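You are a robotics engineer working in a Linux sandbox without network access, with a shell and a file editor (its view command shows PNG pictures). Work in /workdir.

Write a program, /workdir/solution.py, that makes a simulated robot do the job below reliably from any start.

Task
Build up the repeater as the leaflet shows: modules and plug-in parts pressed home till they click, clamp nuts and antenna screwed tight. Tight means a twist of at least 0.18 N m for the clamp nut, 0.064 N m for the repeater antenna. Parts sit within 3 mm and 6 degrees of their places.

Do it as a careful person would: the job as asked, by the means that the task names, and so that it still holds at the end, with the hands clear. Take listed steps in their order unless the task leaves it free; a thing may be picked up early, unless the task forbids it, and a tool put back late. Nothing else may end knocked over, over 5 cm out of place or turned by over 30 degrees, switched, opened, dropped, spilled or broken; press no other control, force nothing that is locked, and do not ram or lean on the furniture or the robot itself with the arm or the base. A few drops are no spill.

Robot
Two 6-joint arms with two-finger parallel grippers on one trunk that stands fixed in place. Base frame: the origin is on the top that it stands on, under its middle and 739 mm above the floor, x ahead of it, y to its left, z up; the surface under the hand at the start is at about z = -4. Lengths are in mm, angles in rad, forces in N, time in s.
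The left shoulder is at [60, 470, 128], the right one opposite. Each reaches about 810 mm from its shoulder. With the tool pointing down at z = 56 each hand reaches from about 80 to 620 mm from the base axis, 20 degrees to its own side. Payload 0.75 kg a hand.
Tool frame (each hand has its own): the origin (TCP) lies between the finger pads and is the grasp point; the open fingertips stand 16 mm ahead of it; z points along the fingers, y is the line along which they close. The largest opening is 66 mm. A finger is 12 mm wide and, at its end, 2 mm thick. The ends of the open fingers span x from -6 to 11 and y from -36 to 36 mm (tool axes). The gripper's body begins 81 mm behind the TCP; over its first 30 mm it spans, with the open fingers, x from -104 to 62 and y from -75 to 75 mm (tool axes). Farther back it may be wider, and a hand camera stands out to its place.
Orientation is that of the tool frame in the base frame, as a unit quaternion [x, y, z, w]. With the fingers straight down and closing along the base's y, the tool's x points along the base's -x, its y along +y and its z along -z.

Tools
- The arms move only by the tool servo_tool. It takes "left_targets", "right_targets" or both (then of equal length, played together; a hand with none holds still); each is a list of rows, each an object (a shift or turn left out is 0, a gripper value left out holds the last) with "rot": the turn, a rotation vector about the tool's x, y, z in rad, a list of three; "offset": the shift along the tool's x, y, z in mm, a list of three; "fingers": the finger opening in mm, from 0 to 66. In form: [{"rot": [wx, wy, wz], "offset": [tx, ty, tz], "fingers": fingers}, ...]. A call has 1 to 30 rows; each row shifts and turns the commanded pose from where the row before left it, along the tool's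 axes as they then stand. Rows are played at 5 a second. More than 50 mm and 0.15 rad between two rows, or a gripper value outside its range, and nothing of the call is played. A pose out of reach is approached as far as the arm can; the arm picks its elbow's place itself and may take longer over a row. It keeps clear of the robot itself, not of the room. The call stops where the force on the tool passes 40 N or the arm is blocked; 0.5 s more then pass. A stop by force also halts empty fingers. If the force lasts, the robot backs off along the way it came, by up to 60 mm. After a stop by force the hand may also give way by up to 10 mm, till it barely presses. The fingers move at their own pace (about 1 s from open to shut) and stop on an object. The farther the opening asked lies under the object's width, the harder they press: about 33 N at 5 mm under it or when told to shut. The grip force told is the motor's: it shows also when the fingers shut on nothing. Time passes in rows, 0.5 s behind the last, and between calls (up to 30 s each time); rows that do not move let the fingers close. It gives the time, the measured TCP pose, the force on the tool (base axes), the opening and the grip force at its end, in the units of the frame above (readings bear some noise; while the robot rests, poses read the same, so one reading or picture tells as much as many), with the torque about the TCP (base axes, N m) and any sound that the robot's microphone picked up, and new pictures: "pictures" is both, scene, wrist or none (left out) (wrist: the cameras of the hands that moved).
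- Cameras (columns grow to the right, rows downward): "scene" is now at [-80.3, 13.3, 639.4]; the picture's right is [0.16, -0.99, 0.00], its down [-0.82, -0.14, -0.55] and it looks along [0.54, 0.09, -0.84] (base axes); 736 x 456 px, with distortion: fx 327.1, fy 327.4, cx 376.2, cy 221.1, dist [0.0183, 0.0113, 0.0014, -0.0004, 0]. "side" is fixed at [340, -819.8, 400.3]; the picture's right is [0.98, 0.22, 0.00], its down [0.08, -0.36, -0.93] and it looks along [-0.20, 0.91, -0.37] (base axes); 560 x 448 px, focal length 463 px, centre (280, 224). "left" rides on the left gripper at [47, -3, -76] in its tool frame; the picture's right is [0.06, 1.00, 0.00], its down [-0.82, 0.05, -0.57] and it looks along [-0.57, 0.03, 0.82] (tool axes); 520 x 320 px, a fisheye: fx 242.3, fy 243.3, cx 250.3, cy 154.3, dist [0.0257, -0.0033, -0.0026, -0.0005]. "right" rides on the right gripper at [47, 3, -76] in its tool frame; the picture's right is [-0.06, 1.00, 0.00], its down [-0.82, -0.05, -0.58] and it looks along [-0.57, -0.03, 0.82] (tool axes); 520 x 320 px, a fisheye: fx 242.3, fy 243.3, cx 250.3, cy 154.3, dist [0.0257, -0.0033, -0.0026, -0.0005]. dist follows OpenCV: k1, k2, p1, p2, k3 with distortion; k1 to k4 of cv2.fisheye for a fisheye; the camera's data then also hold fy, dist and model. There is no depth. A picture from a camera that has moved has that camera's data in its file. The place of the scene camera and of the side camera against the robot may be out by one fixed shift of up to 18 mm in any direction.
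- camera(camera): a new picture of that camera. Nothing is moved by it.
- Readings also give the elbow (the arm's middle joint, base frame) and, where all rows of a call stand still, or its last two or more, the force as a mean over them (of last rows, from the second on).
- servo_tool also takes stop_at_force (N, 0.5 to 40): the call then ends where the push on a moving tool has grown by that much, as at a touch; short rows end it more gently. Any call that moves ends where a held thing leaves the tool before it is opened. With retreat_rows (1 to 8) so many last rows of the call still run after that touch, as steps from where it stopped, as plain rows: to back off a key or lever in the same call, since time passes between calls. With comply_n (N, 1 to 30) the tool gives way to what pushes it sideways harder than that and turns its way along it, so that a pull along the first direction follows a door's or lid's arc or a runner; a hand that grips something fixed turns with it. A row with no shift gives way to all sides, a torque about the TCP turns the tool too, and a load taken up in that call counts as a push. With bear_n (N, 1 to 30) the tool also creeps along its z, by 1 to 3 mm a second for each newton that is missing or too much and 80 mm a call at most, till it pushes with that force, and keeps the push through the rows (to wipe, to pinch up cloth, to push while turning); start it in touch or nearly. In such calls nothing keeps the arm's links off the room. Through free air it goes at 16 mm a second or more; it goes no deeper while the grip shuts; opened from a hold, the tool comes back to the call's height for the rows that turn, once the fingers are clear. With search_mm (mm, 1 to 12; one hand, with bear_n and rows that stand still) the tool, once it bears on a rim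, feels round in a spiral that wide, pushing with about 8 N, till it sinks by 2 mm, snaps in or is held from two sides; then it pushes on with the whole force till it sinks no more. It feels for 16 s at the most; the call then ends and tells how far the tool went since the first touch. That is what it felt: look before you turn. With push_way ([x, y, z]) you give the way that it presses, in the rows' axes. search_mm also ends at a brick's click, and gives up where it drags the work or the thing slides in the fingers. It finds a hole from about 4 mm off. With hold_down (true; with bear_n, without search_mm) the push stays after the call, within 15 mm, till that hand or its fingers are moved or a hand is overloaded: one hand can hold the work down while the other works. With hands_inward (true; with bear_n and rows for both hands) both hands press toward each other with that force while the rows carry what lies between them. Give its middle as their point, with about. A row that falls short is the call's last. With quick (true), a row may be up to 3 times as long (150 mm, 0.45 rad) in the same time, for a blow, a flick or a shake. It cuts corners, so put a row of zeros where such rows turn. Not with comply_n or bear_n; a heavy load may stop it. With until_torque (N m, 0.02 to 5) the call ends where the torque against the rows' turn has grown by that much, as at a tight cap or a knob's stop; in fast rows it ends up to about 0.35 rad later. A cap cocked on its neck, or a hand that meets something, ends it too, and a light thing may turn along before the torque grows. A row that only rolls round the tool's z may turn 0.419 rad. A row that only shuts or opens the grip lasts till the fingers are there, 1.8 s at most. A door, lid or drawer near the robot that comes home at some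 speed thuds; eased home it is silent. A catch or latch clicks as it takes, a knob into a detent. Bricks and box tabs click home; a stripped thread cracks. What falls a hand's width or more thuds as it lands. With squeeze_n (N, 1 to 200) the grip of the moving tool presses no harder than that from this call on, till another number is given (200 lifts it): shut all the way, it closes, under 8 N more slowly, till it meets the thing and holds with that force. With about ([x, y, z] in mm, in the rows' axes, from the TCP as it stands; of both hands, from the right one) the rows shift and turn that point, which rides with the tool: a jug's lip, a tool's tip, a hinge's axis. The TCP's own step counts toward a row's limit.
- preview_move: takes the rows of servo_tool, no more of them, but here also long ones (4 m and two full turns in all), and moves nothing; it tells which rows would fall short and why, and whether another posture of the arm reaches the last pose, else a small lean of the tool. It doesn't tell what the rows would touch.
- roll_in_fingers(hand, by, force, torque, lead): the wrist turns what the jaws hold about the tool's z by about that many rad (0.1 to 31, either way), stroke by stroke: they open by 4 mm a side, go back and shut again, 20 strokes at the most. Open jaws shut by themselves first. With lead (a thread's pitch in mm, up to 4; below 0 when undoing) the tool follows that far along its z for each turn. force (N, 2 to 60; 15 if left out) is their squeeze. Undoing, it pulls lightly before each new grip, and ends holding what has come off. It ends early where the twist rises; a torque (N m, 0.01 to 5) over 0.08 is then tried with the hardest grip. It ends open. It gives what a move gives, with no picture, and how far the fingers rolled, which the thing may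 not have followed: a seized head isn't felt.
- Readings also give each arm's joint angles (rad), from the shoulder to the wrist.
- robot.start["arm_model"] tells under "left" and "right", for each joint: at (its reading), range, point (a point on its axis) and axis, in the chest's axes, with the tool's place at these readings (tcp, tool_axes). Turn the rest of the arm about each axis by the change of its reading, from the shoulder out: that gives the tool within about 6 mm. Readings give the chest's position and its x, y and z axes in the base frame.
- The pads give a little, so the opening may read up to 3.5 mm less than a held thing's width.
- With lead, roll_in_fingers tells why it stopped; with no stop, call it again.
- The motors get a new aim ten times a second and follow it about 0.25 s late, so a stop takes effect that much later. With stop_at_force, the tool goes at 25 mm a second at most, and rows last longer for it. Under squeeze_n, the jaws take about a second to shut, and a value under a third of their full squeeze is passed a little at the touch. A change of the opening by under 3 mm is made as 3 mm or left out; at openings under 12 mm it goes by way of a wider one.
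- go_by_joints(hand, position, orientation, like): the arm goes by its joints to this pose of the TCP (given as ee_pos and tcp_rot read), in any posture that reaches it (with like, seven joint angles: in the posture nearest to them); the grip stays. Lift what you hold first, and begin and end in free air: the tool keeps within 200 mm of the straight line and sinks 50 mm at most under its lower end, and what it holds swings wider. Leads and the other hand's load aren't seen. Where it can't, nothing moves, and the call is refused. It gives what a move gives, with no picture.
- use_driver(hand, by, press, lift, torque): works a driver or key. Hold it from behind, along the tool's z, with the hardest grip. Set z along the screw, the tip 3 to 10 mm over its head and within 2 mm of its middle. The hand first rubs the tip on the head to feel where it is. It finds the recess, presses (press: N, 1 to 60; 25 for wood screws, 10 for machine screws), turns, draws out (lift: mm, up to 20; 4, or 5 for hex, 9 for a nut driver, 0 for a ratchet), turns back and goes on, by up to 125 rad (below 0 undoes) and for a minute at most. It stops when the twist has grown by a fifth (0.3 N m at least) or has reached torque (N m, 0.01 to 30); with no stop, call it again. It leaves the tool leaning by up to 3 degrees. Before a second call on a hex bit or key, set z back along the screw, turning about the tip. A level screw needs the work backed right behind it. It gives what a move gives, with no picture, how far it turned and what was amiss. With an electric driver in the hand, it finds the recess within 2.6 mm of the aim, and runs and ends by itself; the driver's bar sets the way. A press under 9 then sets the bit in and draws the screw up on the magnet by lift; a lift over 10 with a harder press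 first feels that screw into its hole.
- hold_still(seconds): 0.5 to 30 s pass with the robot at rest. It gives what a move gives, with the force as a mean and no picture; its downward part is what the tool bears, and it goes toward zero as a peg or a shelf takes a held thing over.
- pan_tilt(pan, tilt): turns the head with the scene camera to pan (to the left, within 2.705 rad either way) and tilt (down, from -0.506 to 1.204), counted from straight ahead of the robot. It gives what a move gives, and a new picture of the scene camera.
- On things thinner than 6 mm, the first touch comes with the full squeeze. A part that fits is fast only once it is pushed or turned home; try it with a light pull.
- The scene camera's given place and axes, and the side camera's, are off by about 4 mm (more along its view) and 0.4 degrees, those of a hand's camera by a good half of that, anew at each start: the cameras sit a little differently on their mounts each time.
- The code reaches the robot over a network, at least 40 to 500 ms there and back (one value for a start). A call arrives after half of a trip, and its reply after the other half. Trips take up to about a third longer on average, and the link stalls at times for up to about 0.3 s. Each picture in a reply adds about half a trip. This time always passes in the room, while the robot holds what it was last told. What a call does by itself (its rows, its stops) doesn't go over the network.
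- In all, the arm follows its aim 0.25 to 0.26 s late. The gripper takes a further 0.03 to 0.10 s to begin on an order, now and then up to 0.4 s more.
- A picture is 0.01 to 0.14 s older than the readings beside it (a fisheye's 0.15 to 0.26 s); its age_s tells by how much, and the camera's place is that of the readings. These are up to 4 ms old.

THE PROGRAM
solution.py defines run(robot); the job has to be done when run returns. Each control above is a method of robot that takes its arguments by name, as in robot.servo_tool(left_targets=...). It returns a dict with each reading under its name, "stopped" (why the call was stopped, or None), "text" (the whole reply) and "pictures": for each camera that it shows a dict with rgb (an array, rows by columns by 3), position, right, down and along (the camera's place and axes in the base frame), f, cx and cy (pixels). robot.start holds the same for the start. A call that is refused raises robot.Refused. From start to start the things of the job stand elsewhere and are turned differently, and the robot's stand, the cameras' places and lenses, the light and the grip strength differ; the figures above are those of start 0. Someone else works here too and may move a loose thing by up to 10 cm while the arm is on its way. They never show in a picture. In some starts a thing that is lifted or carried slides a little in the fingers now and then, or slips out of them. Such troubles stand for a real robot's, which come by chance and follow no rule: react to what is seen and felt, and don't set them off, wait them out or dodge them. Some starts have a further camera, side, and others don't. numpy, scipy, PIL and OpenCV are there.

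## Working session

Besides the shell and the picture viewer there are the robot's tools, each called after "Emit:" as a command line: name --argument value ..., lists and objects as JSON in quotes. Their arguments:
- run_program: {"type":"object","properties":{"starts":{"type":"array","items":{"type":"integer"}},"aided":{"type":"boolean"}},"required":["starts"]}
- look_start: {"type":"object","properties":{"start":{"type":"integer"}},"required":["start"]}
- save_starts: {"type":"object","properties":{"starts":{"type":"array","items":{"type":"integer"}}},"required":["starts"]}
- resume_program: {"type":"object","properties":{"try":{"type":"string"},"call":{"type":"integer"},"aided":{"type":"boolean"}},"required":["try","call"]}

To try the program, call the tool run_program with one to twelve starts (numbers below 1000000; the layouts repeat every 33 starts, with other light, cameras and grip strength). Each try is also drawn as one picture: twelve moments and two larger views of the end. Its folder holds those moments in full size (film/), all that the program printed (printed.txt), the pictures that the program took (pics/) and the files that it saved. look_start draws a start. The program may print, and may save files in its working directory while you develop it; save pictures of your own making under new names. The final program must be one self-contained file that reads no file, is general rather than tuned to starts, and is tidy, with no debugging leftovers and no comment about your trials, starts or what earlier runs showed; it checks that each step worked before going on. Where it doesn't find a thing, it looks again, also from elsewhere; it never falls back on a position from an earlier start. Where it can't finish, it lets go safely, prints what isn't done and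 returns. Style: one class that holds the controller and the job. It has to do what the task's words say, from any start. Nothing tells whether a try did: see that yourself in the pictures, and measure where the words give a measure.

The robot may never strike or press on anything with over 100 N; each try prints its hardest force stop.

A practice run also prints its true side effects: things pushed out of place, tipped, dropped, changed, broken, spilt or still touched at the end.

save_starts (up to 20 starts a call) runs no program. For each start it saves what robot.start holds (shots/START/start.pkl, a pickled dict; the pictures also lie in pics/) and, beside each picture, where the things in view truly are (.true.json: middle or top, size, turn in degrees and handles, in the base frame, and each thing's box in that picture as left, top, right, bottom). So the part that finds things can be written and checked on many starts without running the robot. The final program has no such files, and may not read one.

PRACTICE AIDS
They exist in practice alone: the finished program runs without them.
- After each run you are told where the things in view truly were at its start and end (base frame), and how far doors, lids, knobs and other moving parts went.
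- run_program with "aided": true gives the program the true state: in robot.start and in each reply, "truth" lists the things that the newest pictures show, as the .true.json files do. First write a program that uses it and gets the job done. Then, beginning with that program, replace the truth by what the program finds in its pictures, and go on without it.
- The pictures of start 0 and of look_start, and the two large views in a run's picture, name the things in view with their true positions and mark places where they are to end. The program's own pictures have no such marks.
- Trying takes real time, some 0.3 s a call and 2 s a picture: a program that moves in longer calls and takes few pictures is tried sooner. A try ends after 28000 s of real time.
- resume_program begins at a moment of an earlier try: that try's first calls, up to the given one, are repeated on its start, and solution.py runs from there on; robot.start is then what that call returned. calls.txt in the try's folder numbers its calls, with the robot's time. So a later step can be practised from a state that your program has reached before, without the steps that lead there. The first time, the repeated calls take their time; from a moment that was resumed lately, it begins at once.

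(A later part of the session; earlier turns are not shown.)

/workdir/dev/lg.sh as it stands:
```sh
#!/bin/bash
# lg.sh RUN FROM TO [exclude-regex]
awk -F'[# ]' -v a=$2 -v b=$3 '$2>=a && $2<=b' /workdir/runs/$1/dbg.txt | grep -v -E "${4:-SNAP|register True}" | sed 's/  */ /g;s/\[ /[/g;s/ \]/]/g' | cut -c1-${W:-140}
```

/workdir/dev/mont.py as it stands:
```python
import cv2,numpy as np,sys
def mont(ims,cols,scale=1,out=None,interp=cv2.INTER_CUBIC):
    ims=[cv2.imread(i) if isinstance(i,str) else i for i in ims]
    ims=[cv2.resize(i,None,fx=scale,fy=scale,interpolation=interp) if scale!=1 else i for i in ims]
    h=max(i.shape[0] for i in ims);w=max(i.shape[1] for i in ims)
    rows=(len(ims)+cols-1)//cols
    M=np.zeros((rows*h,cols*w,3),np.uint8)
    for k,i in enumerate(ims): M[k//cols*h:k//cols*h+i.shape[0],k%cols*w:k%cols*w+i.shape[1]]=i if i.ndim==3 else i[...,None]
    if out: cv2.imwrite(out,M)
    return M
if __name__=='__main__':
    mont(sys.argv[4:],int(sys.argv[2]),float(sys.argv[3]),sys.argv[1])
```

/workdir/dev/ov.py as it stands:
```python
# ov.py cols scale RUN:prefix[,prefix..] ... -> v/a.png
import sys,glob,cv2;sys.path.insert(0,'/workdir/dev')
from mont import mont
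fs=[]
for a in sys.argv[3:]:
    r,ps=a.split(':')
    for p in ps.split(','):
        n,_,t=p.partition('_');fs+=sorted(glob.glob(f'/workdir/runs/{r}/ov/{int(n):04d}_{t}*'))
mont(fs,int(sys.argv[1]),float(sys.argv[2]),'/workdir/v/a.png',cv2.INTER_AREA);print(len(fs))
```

View /workdir/v/a.png

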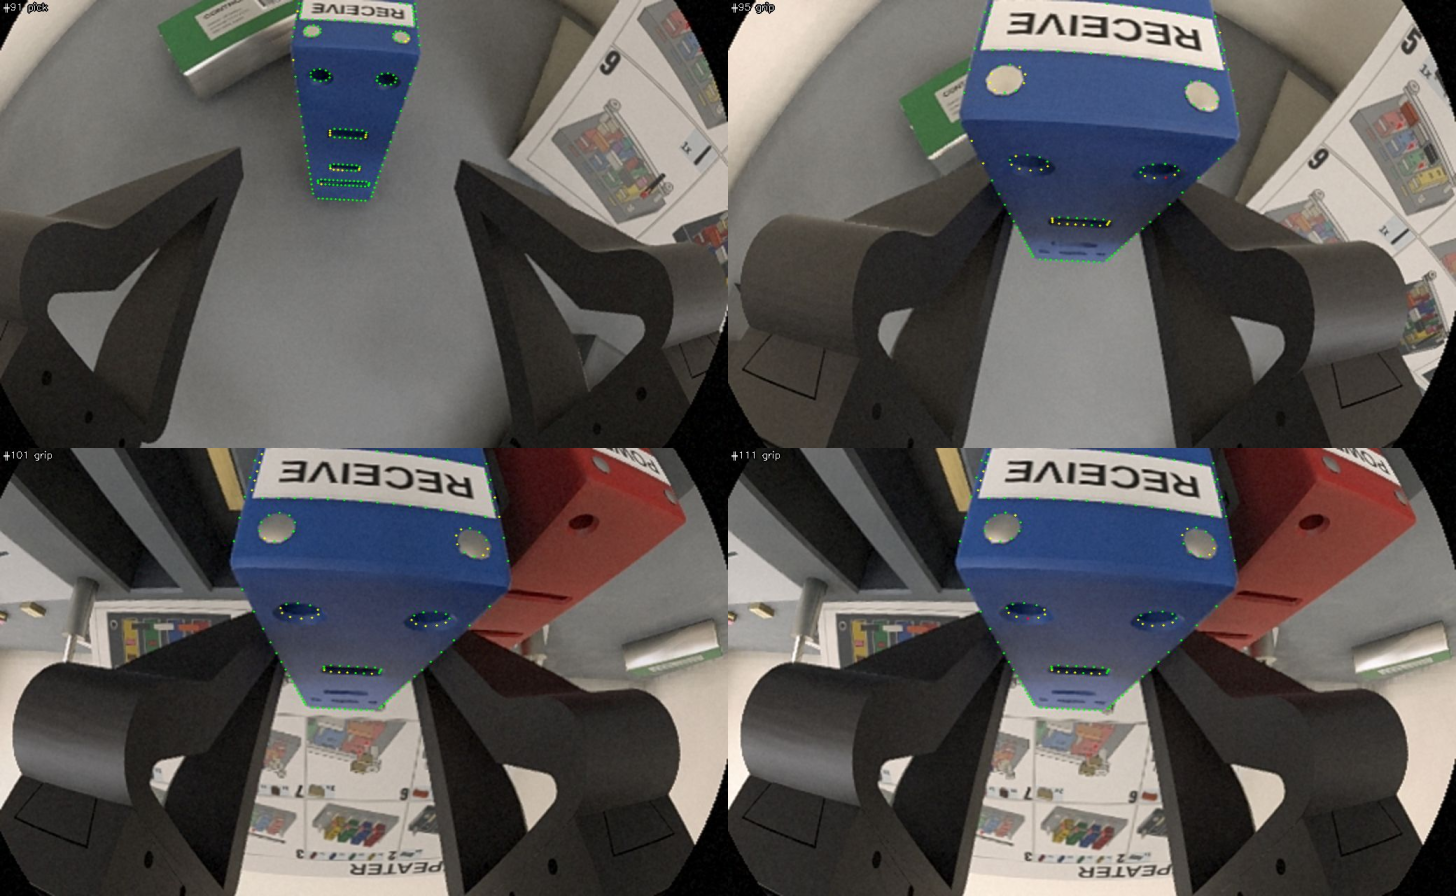

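```bash
cd /workdir && dev/lg.sh 017_start102 724 733; dev/lg.sh 017_start102 785 812; python dev/ov.py 3 .5 017_start102:726,727,728,802,806,809,810,811,812
```

```text
#724 1679 DONE brown crystal
#724 1679 BEGIN pink crystal
#726 1687 inspect pink crystal right 0.74 True [432. -117. 6.] [-0. -1. 0.]
#726 1687 PLAN pink crystal right w20 c3.3 g0.6 -37>52 seat
#728 1695 pick 0.00/0 [0. -0. -0. 0. 0. 0.]
#728 1695 MISHAP it is not where it was
#731 1704 inspect pink crystal right 0.77 True [432. -117. 5.] [0. -1. 0.]
#731 1704 PLAN pink crystal right w20 c3.7 g0.6 -37>52 seat
#733 1712 pick 0.00/0 [0. 0. -0. -0. -0. -0.]
#733 1712 MISHAP it is not where it was
#785 1813 servo_tool: None | heard: snap
#785 1813 press right 17 [1.7 -1. 0.8] [1.2 2. 24.3]
#786 1814 DONE squelch knob
#786 1814 BEGIN plan key
#787 1820 inspect plan key right 0.89 True [390. -70. 31.] [-0. 0. 1.]
#787 1820 PLAN plan key right w18 c0.1 g0.0 -14>-15 seat
#788 1825 pick 0.95/20 [0. -1. -0.8 -0.1 0.1 -0.1]
#791 1829 fingers 0 -> 16.7 off [-0.2 0.1 -0.7] moved [0.2 -0.5 -0.6]
#792 1831 grip 0.68/44 [0.1 1. 0.1 -0.4 0.1 0.1]
#794 1840 grip 0.67/44 [0.3 1.2 -0.2 -0.7 -0.1 0.1]
#794 1840 host 0.90/28 [-0.2 -0.3 0. 0. -0. 0.1]
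#795 1842 grip 0.76/44 [0.1 1.1 0.1 -0.8 -0.3 0.]
#795 1842 host 0.92/16 [-0.3 -0.4 0. 0. -0. -0.1]
#798 1847 grip 0.80/44 [0.2 1.1 0.3 0.1 -0.3 0.]
#798 1847 host 0.93/14 [-0.2 -0.3 0.1 0. -0. -0.1]
#798 1847 miss [-0.3 1. 5. 1.5 0.1 0.1] [1.8 2.7 10.7]
#803 1854 grip 0.75/43 [0.3 2.4 -0.8 0.7 0.1 0.]
#803 1854 host 0.89/16 [-0.1 -0.1 0. 0. -0. -0.1]
#803 1854 miss [-0.3 1.2 3.8 1.1 0.6 0.1] [3. 7.9 16.2]
#805 1857 fingers 22 -> 21.8 off [-0.1 0.1 -0.] moved [0. -0.2 0.]
#806 1860 check_seat 0.34/29 [2.7 -0.6 1.4 -1.7 0.2 0.]
#806 1860 MISHAP it does not stand in its seat
#808 1864 inspect plan key right 0.72 True [40. -19. 85.] [-0. 0. 1.]
#808 1864 PLAN plan key left w18 c0.0 g0.0 -0>0 seat
#812 1884 pick 0.42/21 [-0.9 0.3 -0.2 0.3 -0.1 4.7]
#812 1884 MISHAP it is not where it was
4
```

View /workdir/v/a.png

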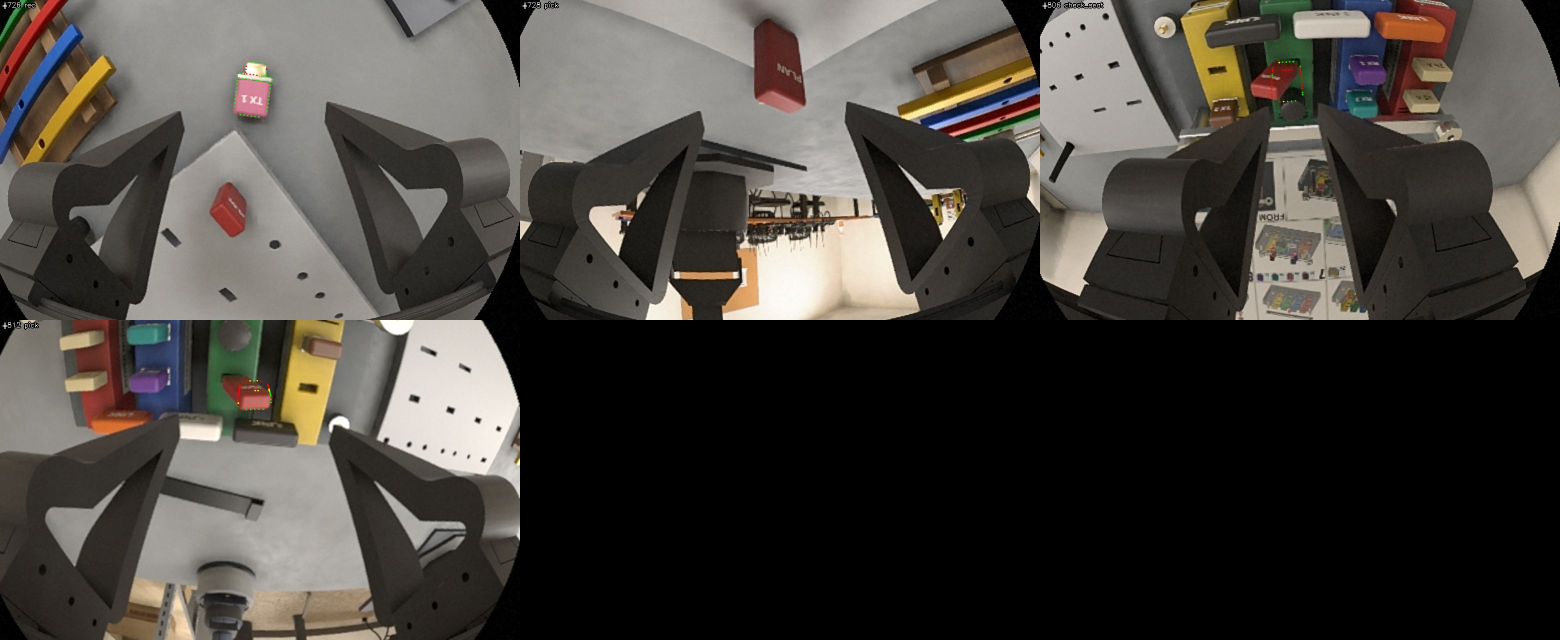

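```bash
cd /workdir && for s in 102 107 108; do awk '/BEGIN orange/{f=1} f' runs/017_start$s/dbg.txt | grep -E "BEGIN|miss|PLAN|MISHAP|snap|check_seat" | sed 's/  */ /g;s/\[ /[/g;s/ \]/]/g;s/servo_tool: None . heard://' | awk '/BEGIN/{printf "\n%s %s %s:",$1,$4,$5;next} /PLAN/{printf " %s %s",$(NF-4),$(NF-1);next} /miss/{printf " %s %s %s]",$4,$5,$6;next} /check_seat/{printf " C%s",$4;next} {printf " %s",$3}'; echo; done
```

```text
#420 orange link: w12 -30>-30 [0.4 0.3 2.6] C0.93/35 snap
#445 white link: w44 -30>60 [0.1 0.6 1.1] C0.98/44 snap
#469 black link: w44 -30>60 [-0.4 1.3 0.9] C0.88/37 snap
#493 rear fuse: g0.6 -240. w26 -45>45 [0.6 0.1 6.4] [1. -0.1 5.6] [0.6 0.7 5.4] [0.7 0.1 4.4] C0.56/31 snap
#546 front fuse: g0.6 -160. w26 -45>45 [0.6 0.5 6.4] [0.4 0.3 5.2] [0.5 0.7 3.6] C0.69/31 snap
#597 teal crystal: g0.3 -240. w20 -38>52 [0.3 0.3 1.8] C0.89/27 snap
#635 purple crystal: g1.8 -160. w20 -45>45 [-0.1 0.5 2.3] C0.85/33 snap
#674 brown crystal: g0.3 -240. w20 -38>52 [-0.2 0.1 5.7] [-0.4 -0.1 5.2] [-1.7 3.8 11.1] [0. -0.3 5.4] C0.89/35 snap
#724 pink crystal: w20 -37>52 MISHAP w20 -37>52 MISHAP w20 -37>52 MISHAP
#739 squelch knob: w20 -15>-15 [0.2 1.4 7.6] [0.8 1.4 7.6] [1. 1.5 7.7] [0.2 0.7 7.9] [1.4 -0.7 8.3] [-0.5 1.9 1.7] C0.76/31 snap
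#786 plan key: w18 -14>-15 [-0.3 1. 5.] [-0.3 1.2 3.8] C0.34/29 MISHAP w18 -0>0 MISHAP w18 1>0 MISHAP
#816 antenna : w12 -9>-15 [0.3 1.2 5.4] C0.90/42 C0.83/37

#333 orange link: g0.6 -180. w44 -23>68 [-0.4 0.8 2.8] C0.92/46 snap
#370 white link: g0.3 -220. w44 -30>60 [-0.5 0.3 2.9] C0.98/45 snap
#405 black link: g0.3 -180. w44 -38>52 [0.1 1.1 3.7] C0.82/39 snap
#442 rear fuse: MISHAP MISHAP MISHAP
#452 front fuse: g0.6 -260. w26 -45>45 [-0.5 0.2 5.6] [0.1 -0.2 6.] [0.1 0.7 5.3] [1.1 -2. 8.] [0.3 0.9 4.7] C0.93/32 snap
#506 teal crystal: g0.6 -180. w20 -38>52 [0.8 -0.3 8.] [-0.4 1.1 2.1] C0.86/36 snap
#544 purple crystal: g0.6 -240. w20 -45>45 [-0.2 0.4 1.5] C0.90/35 snap
#578 brown crystal: g0.3 -200. w20 -38>52 [-0.2 -0.1 3.3] C0.86/35 snap
#614 pink crystal: g0.3 -200. MISHAP w20 -45>45 [0.7 -0.1 2.5] C0.60/12 MISHAP g1.8 140. MISHAP
#669 squelch knob: w20 0>0 [0.1 -0.2 9.2] [-0.3 1.5 1.4] C0.68/29 snap
#702 plan key: w9 -30>-30 [-1.2 0.1 5.2] [-0.8 0.3 4.3] C0.93/29 snap
#733 antenna : w12 -15>-15 [-0.1 0.2 3.5] C0.76/45 C0.75/28

#397 orange link: w44 -30>60 [0.4 0.7 1.1] C0.92/46 snap
#423 white link: w44 -30>60 [0.1 0.3 3.2] C0.98/46 snap
#448 black link: w44 -30>60 [0.1 1.2 1.] C0.89/39 snap
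#468 rear fuse: g0.6 -260. w26 -45>45 [-0.6 0.5 5.3] [0.2 0.2 3.8] C0.60/31 snap
#510 front fuse: g0.6 -200. w26 -45>45 [0.2 0.7 4.7] [-0.3 0.5 3.5] C0.87/31 snap
#554 teal crystal: g0.6 -200. w20 -38>52 [-0.2 0.3 1.5] C0.93/35 snap
#592 purple crystal: w20 -37>52 [0.2 -0.2 2.8] C0.80/38 snap
#617 brown crystal: g1.8 -160. w20 -38>52 [-0.1 0.2 2.4] C0.93/29 snap
#655 pink crystal: g0.6 -200. w20 -45>45 [0.1 0.5 2.9] C0.79/34 snap
#694 squelch knob: w20 -7>-7 [-0.1 -0.6 7.4] [-0.3 0.9 -0.7] C0.58/30 snap
#721 plan key: w18 -7>-7 [-0.5 -0.2 5.1] [-1.1 0. 5.5] [-0.1 -0. 3.4] C0.95/25 snap
#754 antenna : w12 -15>-15 [0.2 0.5 4.1] C0.88/47 C0.80/32
```

```bash
cd /workdir && f(){ dev/lg.sh $1 $2 $3 | grep -E "BEGIN|miss|press|check_seat|MISH" | cut -d' ' -f1,3-; }; f 017_start102 520 597; f 017_start108 490 510; f 017_start108 721 753;  for s in 102 107 108; do awk '/BEGIN orange/{f=1} f' runs/017_start$s/dbg.txt | grep -E "BEGIN| press" | sed 's/  */ /g;s/\[ /[/g;s/ \]/]/g;s/\]//g' | awk '/BEGIN/{printf "| %s:",substr($5,1,2);next} {printf " %s@%.0f",$8,$11}'; echo; done
```

```text
#520 miss [0.6 0.1 6.4 1.9 -0.6 -0.] [-4.4 7.2 12.6]
#525 miss [1. -0.1 5.6 3.2 -0. -0.7] [-5.9 3.6 15.7]
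#530 miss [0.6 0.7 5.4 0.1 -0.3 0.1] [-6.2 8.2 11.8]
#535 miss [0.7 0.1 4.4 2.8 -0.1 -0.5] [-0.7 1.6 9.4]
#538 check_seat 0.56/31 [-0.4 0.1 -0. -0.2 -2. 1.4]
#541 press left 5 [-1.7 -2.1 7.9] [-3.9 2. 0.2]
#542 press left 11 [-1.7 -2.1 7.8] [1.7 -2.1 7.8]
#543 press left 17 [-3.7 -4.6 7.] [-0.9 -1.4 11.9]
#544 press left 23 [-4.2 -4.5 3.6] [-1.5 -0.4 21.4]
#545 press left 29 [-1.2 -6.3 -0.5] [5.3 -7.7 36.8]
#546 BEGIN front fuse
#576 miss [0.6 0.5 6.4 1.5 -0.3 0.3] [-5. 5.6 14.7]
#581 miss [0.4 0.3 5.2 0.8 -0.1 0.1] [-2.5 -0.8 13.1]
#586 miss [0.5 0.7 3.6 2.1 0.1 -0.] [-1.4 -0.1 11.]
#589 check_seat 0.69/31 [-3.5 -0. -0.2 -0.2 -3. 2.]
#592 press left 5 [-1.6 -1.9 6.8] [2. -2.7 2.3]
#593 press left 11 [-1.8 -1.9 6.6] [-1.6 0.5 5.9]
#594 press left 17 [-2.5 -2.5 6.4] [-2.3 0.7 11.6]
#595 press left 23 [-1.7 -2.8 5.1] [-1.1 -0.8 15.8]
#596 press left 29 [0.2 -4.2 -0.5] [4.4 -6.4 30.]
#597 BEGIN teal crystal
#494 miss [-0.6 0.5 5.3 1.1 0.1 -0.1] [-2.6 1.2 11.6]
#499 miss [0.2 0.2 3.8 3. -0.1 -0.5] [-0.9 1.2 8.8]
#502 check_seat 0.60/31 [0.2 0.7 -0.7 0.5 -2.3 1.4]
#505 press left 5 [-0.5 -0.6 6.8] [0.5 -1.9 2.4]
#506 press left 11 [-1.6 -0.9 6.4] [1.3 -1.9 6.9]
#507 press left 17 [-2.9 -2.2 5.7] [0.5 -1.4 12.8]
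#508 press left 23 [-2.6 -2.1 3.7] [2.2 -5.7 25.1]
#509 press left 29 [-2.6 -4.7 0.] [1.5 -3.8 33.7]
#510 BEGIN front fuse
#721 BEGIN plan key
#733 miss [-0.5 -0.2 5.1 1. 0.4 0.2] [3.3 7. 15.9]
#738 miss [-1.1 0. 5.5 -0.3 0.3 -0.2] [3.2 6.3 14.9]
#743 miss [-0.1 -0. 3.4 2.5 -0.1 0.3] [-1.1 -3.1 6.2]
#746 check_seat 0.95/25 [-0.2 -0.7 1.4 1.7 0.8 0.]
#749 press right 5 [-0.6 0.5 4.4] [0.8 3.2 1.8]
#750 press right 11 [-2.3 0. 3.7] [-7.2 -11.6 4.4]
#751 press right 17 [-2.4 1.1 2.9] [2.1 5.5 14.7]
#752 press right 23 [-2.5 1. 2.4] [3. 6.6 19.7]
#753 press right 29 [-1.6 -1.3 -0.9] [-1.7 -4. 17.4]
| li: 1.1@3 0.9@12 -0.4@21| li: 2.2@-4 1.6@9 1.3@16 0.2@21| li: 1.6@10 1.5@10 1.2@24 0.2@25| fu: 7.9@0 7.8@8 7.@12 3.6@21 -0.5@37| fu: 6.8@2 6.6@6 6.4@12 5.1@16 -0.5@30| cr: 1.2@4 1.@14 -0.1@19| cr: 1.5@6 1.3@12 0.2@27| cr: 2.9@1 1.4@7 0.3@20| cr:| kn: 2.@10 1.9@12 0.8@24| ke:| :
| li: 2.1@9 0.8@14| li: 1.7@15 1.7@14 0.6@23| li: 1.7@4 1.5@13 0.2@21| fu:| fu: 5.1@9 5.1@13 2.4@18 -1.2@30| cr: 1.6@11 1.3@14 0.4@22| cr: 1.9@6 1.5@15 0.4@24| cr: 1.9@7 1.8@11 0.6@19| cr: 6.6@-4 0.2@4 -14.2@10| kn: 1.4@13 1.4@16 1.1@22 0.1@28| ke: 4.4@14 3.9@13 -0.7@17| :
| li: 1.@4 0.9@13 -0.3@20| li: 1.2@8 0.9@8 0.6@14 -0.3@22| li: 1.@11 0.8@15 -0.2@22| fu: 6.8@2 6.4@7 5.7@13 3.7@25 0.@34| fu: 6.3@2 5.9@6 3.2@14 -0.5@29| cr: 1.5@2 1.4@10 0.9@18 0.1@28| cr: 1.7@5 0.3@13| cr: 0.4@9 0.2@9 0.@21 -1.@27| cr: 0.5@3 0.2@10 -1.@18| kn: 1.3@1 0.9@11 0.1@18 -0.6@21| ke: 4.4@2 3.7@4 2.9@15 2.4@20 -0.9@17| :
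```

```bash
cd /workdir && dev/lg.sh 017_start107 285 333 | grep -v "grip 0"; dev/lg.sh 017_start107 442 444;  dev/lg.sh 017_start107 629 667 | grep -v "grip 0\|host"; python dev/ov.py 3 .5 017_start107:299,303,325,443,649,659,660,661,662
```

```text
#285 763 check_seat 0.83/44 [-0.7 0. 0.7 0.3 0.7 -0.]
#285 763 DONE left clamp nut
#285 763 BEGIN right clamp nut
#289 780 inspect right clamp nut right 0.73 True [331. 169. 6.] [-0. -0. 1.]
#289 780 PLAN right clamp nut right w25 c0.7 g0.6 -15>-15 seat
#290 786 pick 0.88/39 [0.2 2.2 -1.4 0.2 0. 0.9]
#293 791 fingers 0 -> 24.9 off [0.1 -0.8 -0.7] moved [-0.3 0.3 -0.7]
#299 806 SLID 0.71/51 [-0.3 0.9 -0.6 0.1 0. -0.]
#299 806 miss [-0.2 -0.2 2.1 -0.2 -0.1 0.2] [1.3 1.2 -0.7]
#302 811 fingers 30 -> 29.7 off [-0.3 0.1 0.1] moved [-0.2 0.7 0.4]
#303 814 check_seat 0.30/39 [2.8 -1.3 -2.7 0.8 0.8 -0.]
#303 814 MISHAP it does not stand in its seat
#305 819 inspect right clamp nut right 0.30 True [108. 47. 46.] [-0. 0. 1.]
#307 828 SEARCH right clamp nut [79. 144. 7.] 0.27 0.24 0.73 0.80*
#311 849 inspect right clamp nut left 0.76 True [80. 145. 8.] [-0. -0. 1.]
#311 849 neighbour orange link 0.00/29
#311 849 SEARCH orange link None 0.08
#311 849 PLAN right clamp nut left w25 c1.0 g0.3 -15>-15 seat
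#312 856 pick 0.81/42 [-0.1 1.3 0.5 0.1 -0. -0.8]
#315 862 fingers 0 -> 24.6 off [1. -0.4 2.1] moved [0. -0.1 -1.2]
#321 877 miss [-0.2 -0.3 7. -0.1 -0.2 -0.2] [6.3 -7.2 11.3]
#324 882 fingers 29 -> 29.4 off [-0.1 -0.1 0.2] moved [-0.1 -0.1 -0.]
#325 885 check_seat 0.95/41 [-0.6 0.3 1.1 -0.2 -0.1 0.]
#325 885 MISHAP it does not stand in its seat
#327 890 inspect right clamp nut left 0.77 True [116. 46. 97.] [-0. -0. 1.]
#327 890 PLAN right clamp nut left w25 c0.1 g0.0 -15>-15 seat
#328 895 pick 0.94/39 [-0.6 0.9 -0.8 0.3 -0.2 -0.6]
#331 900 fingers 0 -> 24.6 off [0. -1.6 1.3] moved [1.4 0.9 -0.7]
#332 902 servo_tool: stopped in row 5 (left hand): the held thing left the tool; | stopped in row 5 (left hand): the held thing left the too
#332 902 MISHAP stopped in row 5 (left hand): the held thing left the tool; the commanded pose is now the measured one
#332 902 GAVE UP right clamp nut
#333 904 BEGIN orange link
#442 1223 DONE black link
#442 1223 BEGIN rear fuse
#443 1229 inspect rear fuse left 0.96 True [119. 103. 4.] [-0. -1. 0.]
#443 1229 MISHAP no grasp leads to its place
#629 1722 servo_tool: stopped in row 3 (left hand): the held thing left the tool; | stopped in row 3 (left hand): the held thing left the to
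#629 1722 MISHAP stopped in row 3 (left hand): the held thing left the tool; the commanded pose is now the measured one
#631 1725 fingers 5 -> 5.9 off [-0. -0.1 0.3] moved [0.7 0.1 0.6]
#634 1732 inspect pink crystal left 0.80 True [58. -198. 6.] [-0. -1. -0.]
#634 1732 PLAN pink crystal right w20 c2.1 g0.9 -45>45 seat
#639 1752 pick 0.71/37 [1.7 0.5 0.9 0.2 0.1 -0.1]
#642 1758 fingers 0 -> 18.8 off [0.3 -0.8 -0.2] moved [1.1 1.9 0.7]
#645 1769 SLID 0.91/11 [-0.2 5.4 -6.2 17.5 0.1 -0.2]
#648 1775 miss [0.7 -0.1 2.5 0.3 -0. 0.2] [-1.3 -2.2 8.3]
#650 1778 fingers 24 -> 23.8 off [-0.2 -0.8 0.6] moved [-0. 1.4 0.3]
#651 1782 check_seat 0.60/12 [0.1 2. -0.4 -0.5 -0.2 -0.2]
#654 1789 press right 5 [0.2 -1.2 6.6] [-6.2 -13.1 -3.7]
#655 1791 press right 11 [-0.8 -1.7 0.2] [-0.1 0.4 3.9]
#656 1793 press right 17 [-2. -2.9 -14.2] [2. 5.1 9.7]
#657 1795 MISHAP it does not click
#659 1798 inspect pink crystal right 0.61 True [82. -5. 78.] [-0. -1. -0.]
#659 1798 PLAN pink crystal left w32 c8.7 g1.8 0>0 [-320. 140. 6.]
#663 1820 pick 0.53/51 [1.6 1.7 -3.6 -0.1 -0.3 -0.]
#666 1826 fingers 0 -> 19.0 off [0.8 -1.4 0.8] moved [0.4 6.6 -2.6]
#666 1826 MISHAP the fingers did not close on it
#666 1826 GAVE UP pink crystal
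5
```

```bash
cd /workdir && wc -l src/* dev/*
```

```text
      15 src/p0_head.py
      84 src/p1_geometry.py
     113 src/p2_arm.py
     348 src/p3_vision.py
      59 src/p4_things.py
     145 src/p5_kit.py
     147 src/p5b_find.py
     301 src/p6_class.py
     113 src/p6b_search.py
      73 src/p7_plan.py
     206 src/p8_handle.py
      63 src/p9_job.py
       0 dev/__pycache__
      26 dev/ba.pkl
      34 dev/ba.py
       7 dev/build.py
      21 dev/col.py
       1 dev/core.py
       9 dev/crop.py
      49 dev/dims.py
      23 dev/dims2.py
      31 dev/dims3.py
      28 dev/dims4.py
      36 dev/dyn.py
      28 dev/dyn2.py
      10 dev/dyn3.py
      15 dev/dyn4.py
      15 dev/ed.py
      21 dev/fake.py
      29 dev/fing.py
      46 dev/fing2.py
      35 dev/fing3.py
      37 dev/geo.py
      55 dev/geo1.py
      15 dev/geo2.py
      15 dev/geo3.py
      64 dev/geo4.py
       6 dev/harness.py
  130079 dev/held.pkl
      81 dev/kin.py
      13 dev/kin1.py
      49 dev/kin2.py
      15 dev/kin3.py
      25 dev/lag.py
       3 dev/lg.sh
      12 dev/mont.py
      16 dev/ortho.py
       9 dev/ov.py
      10 dev/pics.py
      19 dev/plot.py
    4873 dev/poses.pkl
      18 dev/scenecams.pkl
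      90 dev/spy.py
       3 dev/states.pkl
      17 dev/t1.py
      20 dev/t10.py
      18 dev/t11.py
      12 dev/t12.py
       4 dev/t13.py
      10 dev/t14.py
       6 dev/t15.py
      13 dev/t16.py
      19 dev/t17.py
      15 dev/t2.py
      28 dev/t3.py
      11 dev/t4.py
      13 dev/t5.py
      19 dev/t6.py
      11 dev/t7.py
       9 dev/t8.py
      12 dev/t9.py
      66 dev/tools.py
      10 dev/x1.py
       5 dev/x2.py
  137956 totalwc: dev/__pycache__: Is a directory
```

```bash
cd /workdir && cat src/p0_head.py src/p1_geometry.py src/p2_arm.py
```

```text
"""Builds up the repeater as its leaflet shows.

Every thing is found by fitting the edges of a model of it to the pictures.
The same fits calibrate the arms and tell how a part sits in the fingers.
Lengths are in mm, angles in rad, forces in N; poses are 4 x 4 matrices.
"""
import itertools
from types import SimpleNamespace as Record

import cv2
import numpy as np
from scipy import ndimage
from scipy.sparse import csgraph
from scipy.spatial.transform import Rotation


# ---------------------------------------------------------------- geometry

DEG = np.pi / 180
EX, EY, EZ = np.eye(3)


def unit(v):
    return v / (np.linalg.norm(v, axis=-1, keepdims=True) + 1e-12)


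def dot(a, b):
    return (a * b).sum(-1)


def norm(v):
    return np.linalg.norm(v, axis=-1)


def wrap(angle, period=2 * np.pi):
    return (angle + period / 2) % period - period / 2


def shift(x=0.0, y=0.0, z=0.0):
    """A pose, or an array of them, that is shifted and not turned."""
    pose = np.zeros(np.broadcast(x, y, z).shape + (4, 4)) + np.eye(4)
    pose[..., 0, 3], pose[..., 1, 3], pose[..., 2, 3] = x, y, z
    return pose


def turn(axis, angle):
    """A pose, or an array of them, that is turned about the axis "x", "y" or "z"."""
    i, j = {"x": (1, 2), "y": (2, 0), "z": (0, 1)}[axis]
    pose = np.zeros(np.shape(angle) + (4, 4)) + np.eye(4)
    pose[..., i, i] = pose[..., j, j] = np.cos(angle)
    pose[..., j, i], pose[..., i, j] = np.sin(angle), -np.sin(angle)
    return pose


def pose_of(position, axes):
    pose = np.eye(4)
    pose[:3, :3], pose[:3, 3] = axes, position
    return pose


def inverse(pose):
    return np.linalg.inv(pose)


def motion(step):
    """The pose for a shift and a rotation vector, six numbers in all."""
    return pose_of(step[:3], cv2.Rodrigues(np.array(step[3:6], float))[0])


def step_of(pose):
    """The inverse of motion()."""
    return np.r_[pose[:3, 3], Rotation.from_matrix(pose[:3, :3]).as_rotvec()]


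def nudged(pose, step):
    """The pose shifted and turned about its own origin, in the outer axes."""
    return pose_of(pose[:3, 3] + step[:3], motion(step)[:3, :3] @ pose[:3, :3])


def difference(pose, origin):
    """The step for which nudged(origin, step) is the pose."""
    return step_of(pose_of(pose[:3, 3] - origin[:3, 3], pose[:3, :3] @ origin[:3, :3].T))


def between(start, end, stride, swing=0.1):
    """Poses on the straight way from one pose to another, without the first."""
    step = difference(end, start)
    count = int(max(norm(step[:3]) / stride, norm(step[3:]) / swing)) + 1
    return np.array([nudged(start, step * (k + 1) / count) for k in range(count)])


def place(pose, points):
    """Points of a frame, or of each of an array of frames, in the outer frame."""
    offset = pose[..., :3, 3] if np.ndim(points) == 1 else pose[..., None, :3, 3]
    return np.asarray(points) @ np.swapaxes(pose[..., :3, :3], -1, -2) + offset


def heading(vector):
    return np.arctan2(vector[..., 1], vector[..., 0])

# ---------------------------------------------------------------- the arms

SHOULDERS = {"left": np.array([60, 470, 128.0]), "right": np.array([60, -470, 128.0])}
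HANDS = list(SHOULDERS)
ELBOW_OFFSET, UPPER_ARM, FOREARM, HAND_LENGTH = 59.55, 300.0, 300.0, 199.75
JOINTS_LOW = np.array([-2.2, -1.5, 0.42, -2.95, 0.3, -2.97])
JOINTS_HIGH = np.array([2.2, 1.17, 2.85, 2.95, 2.15, 2.97])
PARKED = np.array([0, -0.85, 1.9, 0, 1.7, 0])
STIFFNESS = np.array([100, 245, 335, 91, 205, 20]) * 1e3
# A joint trails its aim by this much, and by a share of its sag.
FRICTION, FRICTION_SHARE = np.array([2.2, 3.3, 3.2, 1.5, 2.7, 2.5]) * 1e-3, 0.53


def arm_frames(hand, joints):
    """The poses of the upper arm, the forearm and the tool."""
    q = np.moveaxis(joints, -1, 0)
    upper = shift(*SHOULDERS[hand]) @ turn("z", q[0]) @ turn("y", q[1])
    fore = upper @ shift(ELBOW_OFFSET, 0, UPPER_ARM) @ turn("y", q[2] - np.pi / 2)
    wrist = fore @ shift(FOREARM) @ turn("x", q[3]) @ turn("y", q[4]) @ turn("x", q[5])
    return upper, fore, wrist @ shift(HAND_LENGTH) @ turn("y", np.pi / 2)


def tool_at(hand, joints):
    return arm_frames(hand, joints)[2]


def joints_for(hand, pose):
    """The joint angles for tool poses; the elbow is out of its range where they are too far."""
    axes = (pose @ turn("y", -np.pi / 2))[..., :3, :3]
    wrist = pose[..., :3, 3] - HAND_LENGTH * axes[..., 0] - SHOULDERS[hand]
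    out, up, span, link = norm(wrist[..., :2]), wrist[..., 2], norm(wrist), np.hypot(ELBOW_OFFSET, UPPER_ARM)
    lean = np.arctan2(out, up) - np.arccos(np.clip((link ** 2 + span ** 2 - FOREARM ** 2) / (2 * link * span), -1, 1))
    bend = np.arctan2(out - link * np.sin(lean), up - link * np.cos(lean)) % (2 * np.pi)
    shoulder = lean - np.arctan2(ELBOW_OFFSET, UPPER_ARM)
    m = (turn("y", np.pi / 2 - bend) @ turn("z", -heading(wrist)))[..., :3, :3] @ axes
    return np.stack([heading(wrist), shoulder, bend - shoulder, np.arctan2(m[..., 1, 0], -m[..., 2, 0]),
                     np.arccos(np.clip(m[..., 0, 0], -1, 1)), np.arctan2(m[..., 0, 1], m[..., 0, 2])], -1)


def sag_of(hand, joints, push):
    """How far the soft joints give under the arm's weight, while the fingertips push down with a force."""
    _, fore, tool = arm_frames(hand, joints + 1e-5 * np.eye(7, 6))
    energy = 12.2 * fore[:, 2, 3] + 2660 * fore[:, 2, 0] + 580 * tool[:, 2, 2] - push * place(tool, FINGER_TIP)[:, 2]
    return (energy[6] - energy[:6]) / 1e-5 / STIFFNESS


def joint_room(joints):
    """How far the joint that is nearest to the end of its range is from it."""
    return np.minimum(joints - JOINTS_LOW, JOINTS_HIGH - joints).min(-1)


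def rows_for(change):
    """How many rows a change of the joint angles takes."""
    change = abs(change)
    return np.maximum.reduce([change.sum(-1) / 0.19, change.max(-1) / 0.11, change[..., :3].sum(-1) / 0.09])


def joint_path(start, end):
    """Joint angles from start to end, without the first, in steps that make one row each."""
    return np.linspace(start, end, int(rows_for(end - start)) + 2)[1:]


# Cross-sections of a finger: z, least x, greatest x, and its inner and outer face beyond the opening.
FINGER = np.array([(-75, -25, 24, 7, 21), (-50, -25, 28, 6.5, 21), (-40, -21.5, 23, 5.5, 20),
                   (-14, -12, 16.5, 3, 13), (16.4, -1.1, 8.6, 0, 2.3)])
HAND_CAMERA = np.array([47, 0, -76])
FINGER_TIP, PAD = np.array([3.75, 0, 16.4]), np.array([3.5, 0, 11])
# Balls (x, y, z, radius) that hold the gripper's body, its cameras and the forearm, with room to spare.
HAND_BALLS = np.array([(x, y, -97, 24) for x in (-12, 12) for y in (-64, -32, 0, 32, 64)]
                      + [(50, 0, -89, 20), (-84, -10, -112, 34), (-84, 10, -112, 34), (-40, -22, -122, 30),
                         (-40, 22, -122, 30), (0, 0, -135, 42), (0, 0, -168, 42), (0, 0, -200, 45)])
FOREARM_BALLS = np.array([(x, 0, 0, 48) for x in range(0, 280, 45)])


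def finger_corners(width, levels):
    """The corners of both fingers' cross-sections, by finger, level and corner."""
    low, high, inner, outer = (np.interp(levels, FINGER[:, 0], FINGER[:, k]) for k in range(1, 5))
    return np.array([[np.c_[x, side * (width / 2 + y), levels] for x in (low, high) for y in (inner, outer)]
                     for side in (-1, 1)]).swapaxes(1, 2)


def finger_balls(width):
    corners = finger_corners(width, np.array([16.4, 12, 7, 1, -6, -14, -22, -31, -40, -50, -62, -75]))
    points = np.concatenate([corners, corners[:, :, 1::2].mean(2, keepdims=True)], 2).reshape(-1, 3)
    return np.c_[points, (16.4 - points[:, 2]) * 0.04]


def balls_at(pose, balls):
    centres = place(pose, balls[:, :3])
    return np.concatenate([centres, 0 * centres[..., :1] + balls[:, 3:]], -1)


def clearance(balls, bodies, cap=30.0):
    """For each set of balls its least distance, up to the cap, from the (model, pose) bodies."""
    flat = balls.reshape(-1, 4)
    gaps = np.full(len(flat), cap)
    if not len(flat):
        return np.zeros(balls.shape[:-2])
    low, high = (flat[:, :3] - flat[:, 3:] - cap).T.copy(), (flat[:, :3] + flat[:, 3:] + cap).T.copy()
    least, most = low.min(1), high.max(1)
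    for shape, pose in bodies:
        for box in shape.boxes:
            middle, half = place(pose, (box[0] + box[1]) / 2), (box[1] - box[0]) / 2
            reach = abs(pose[:3, :3]) @ half
            if (least > middle + reach).any() or (most < middle - reach).any():
                continue
            near = np.flatnonzero(low[2] < middle[2] + reach[2])
            for k in (0, 1):
                near = near[(low[k, near] < middle[k] + reach[k]) & (high[k, near] > middle[k] - reach[k])]
            out = abs((flat[near, :3] - middle) @ pose[:3, :3]) - half
            gaps[near] = np.minimum(gaps[near], norm(np.maximum(out, 0)) + np.minimum(out.max(1), 0) - flat[near, 3])
    return gaps.reshape(balls.shape[:-1]).min(-1)
```

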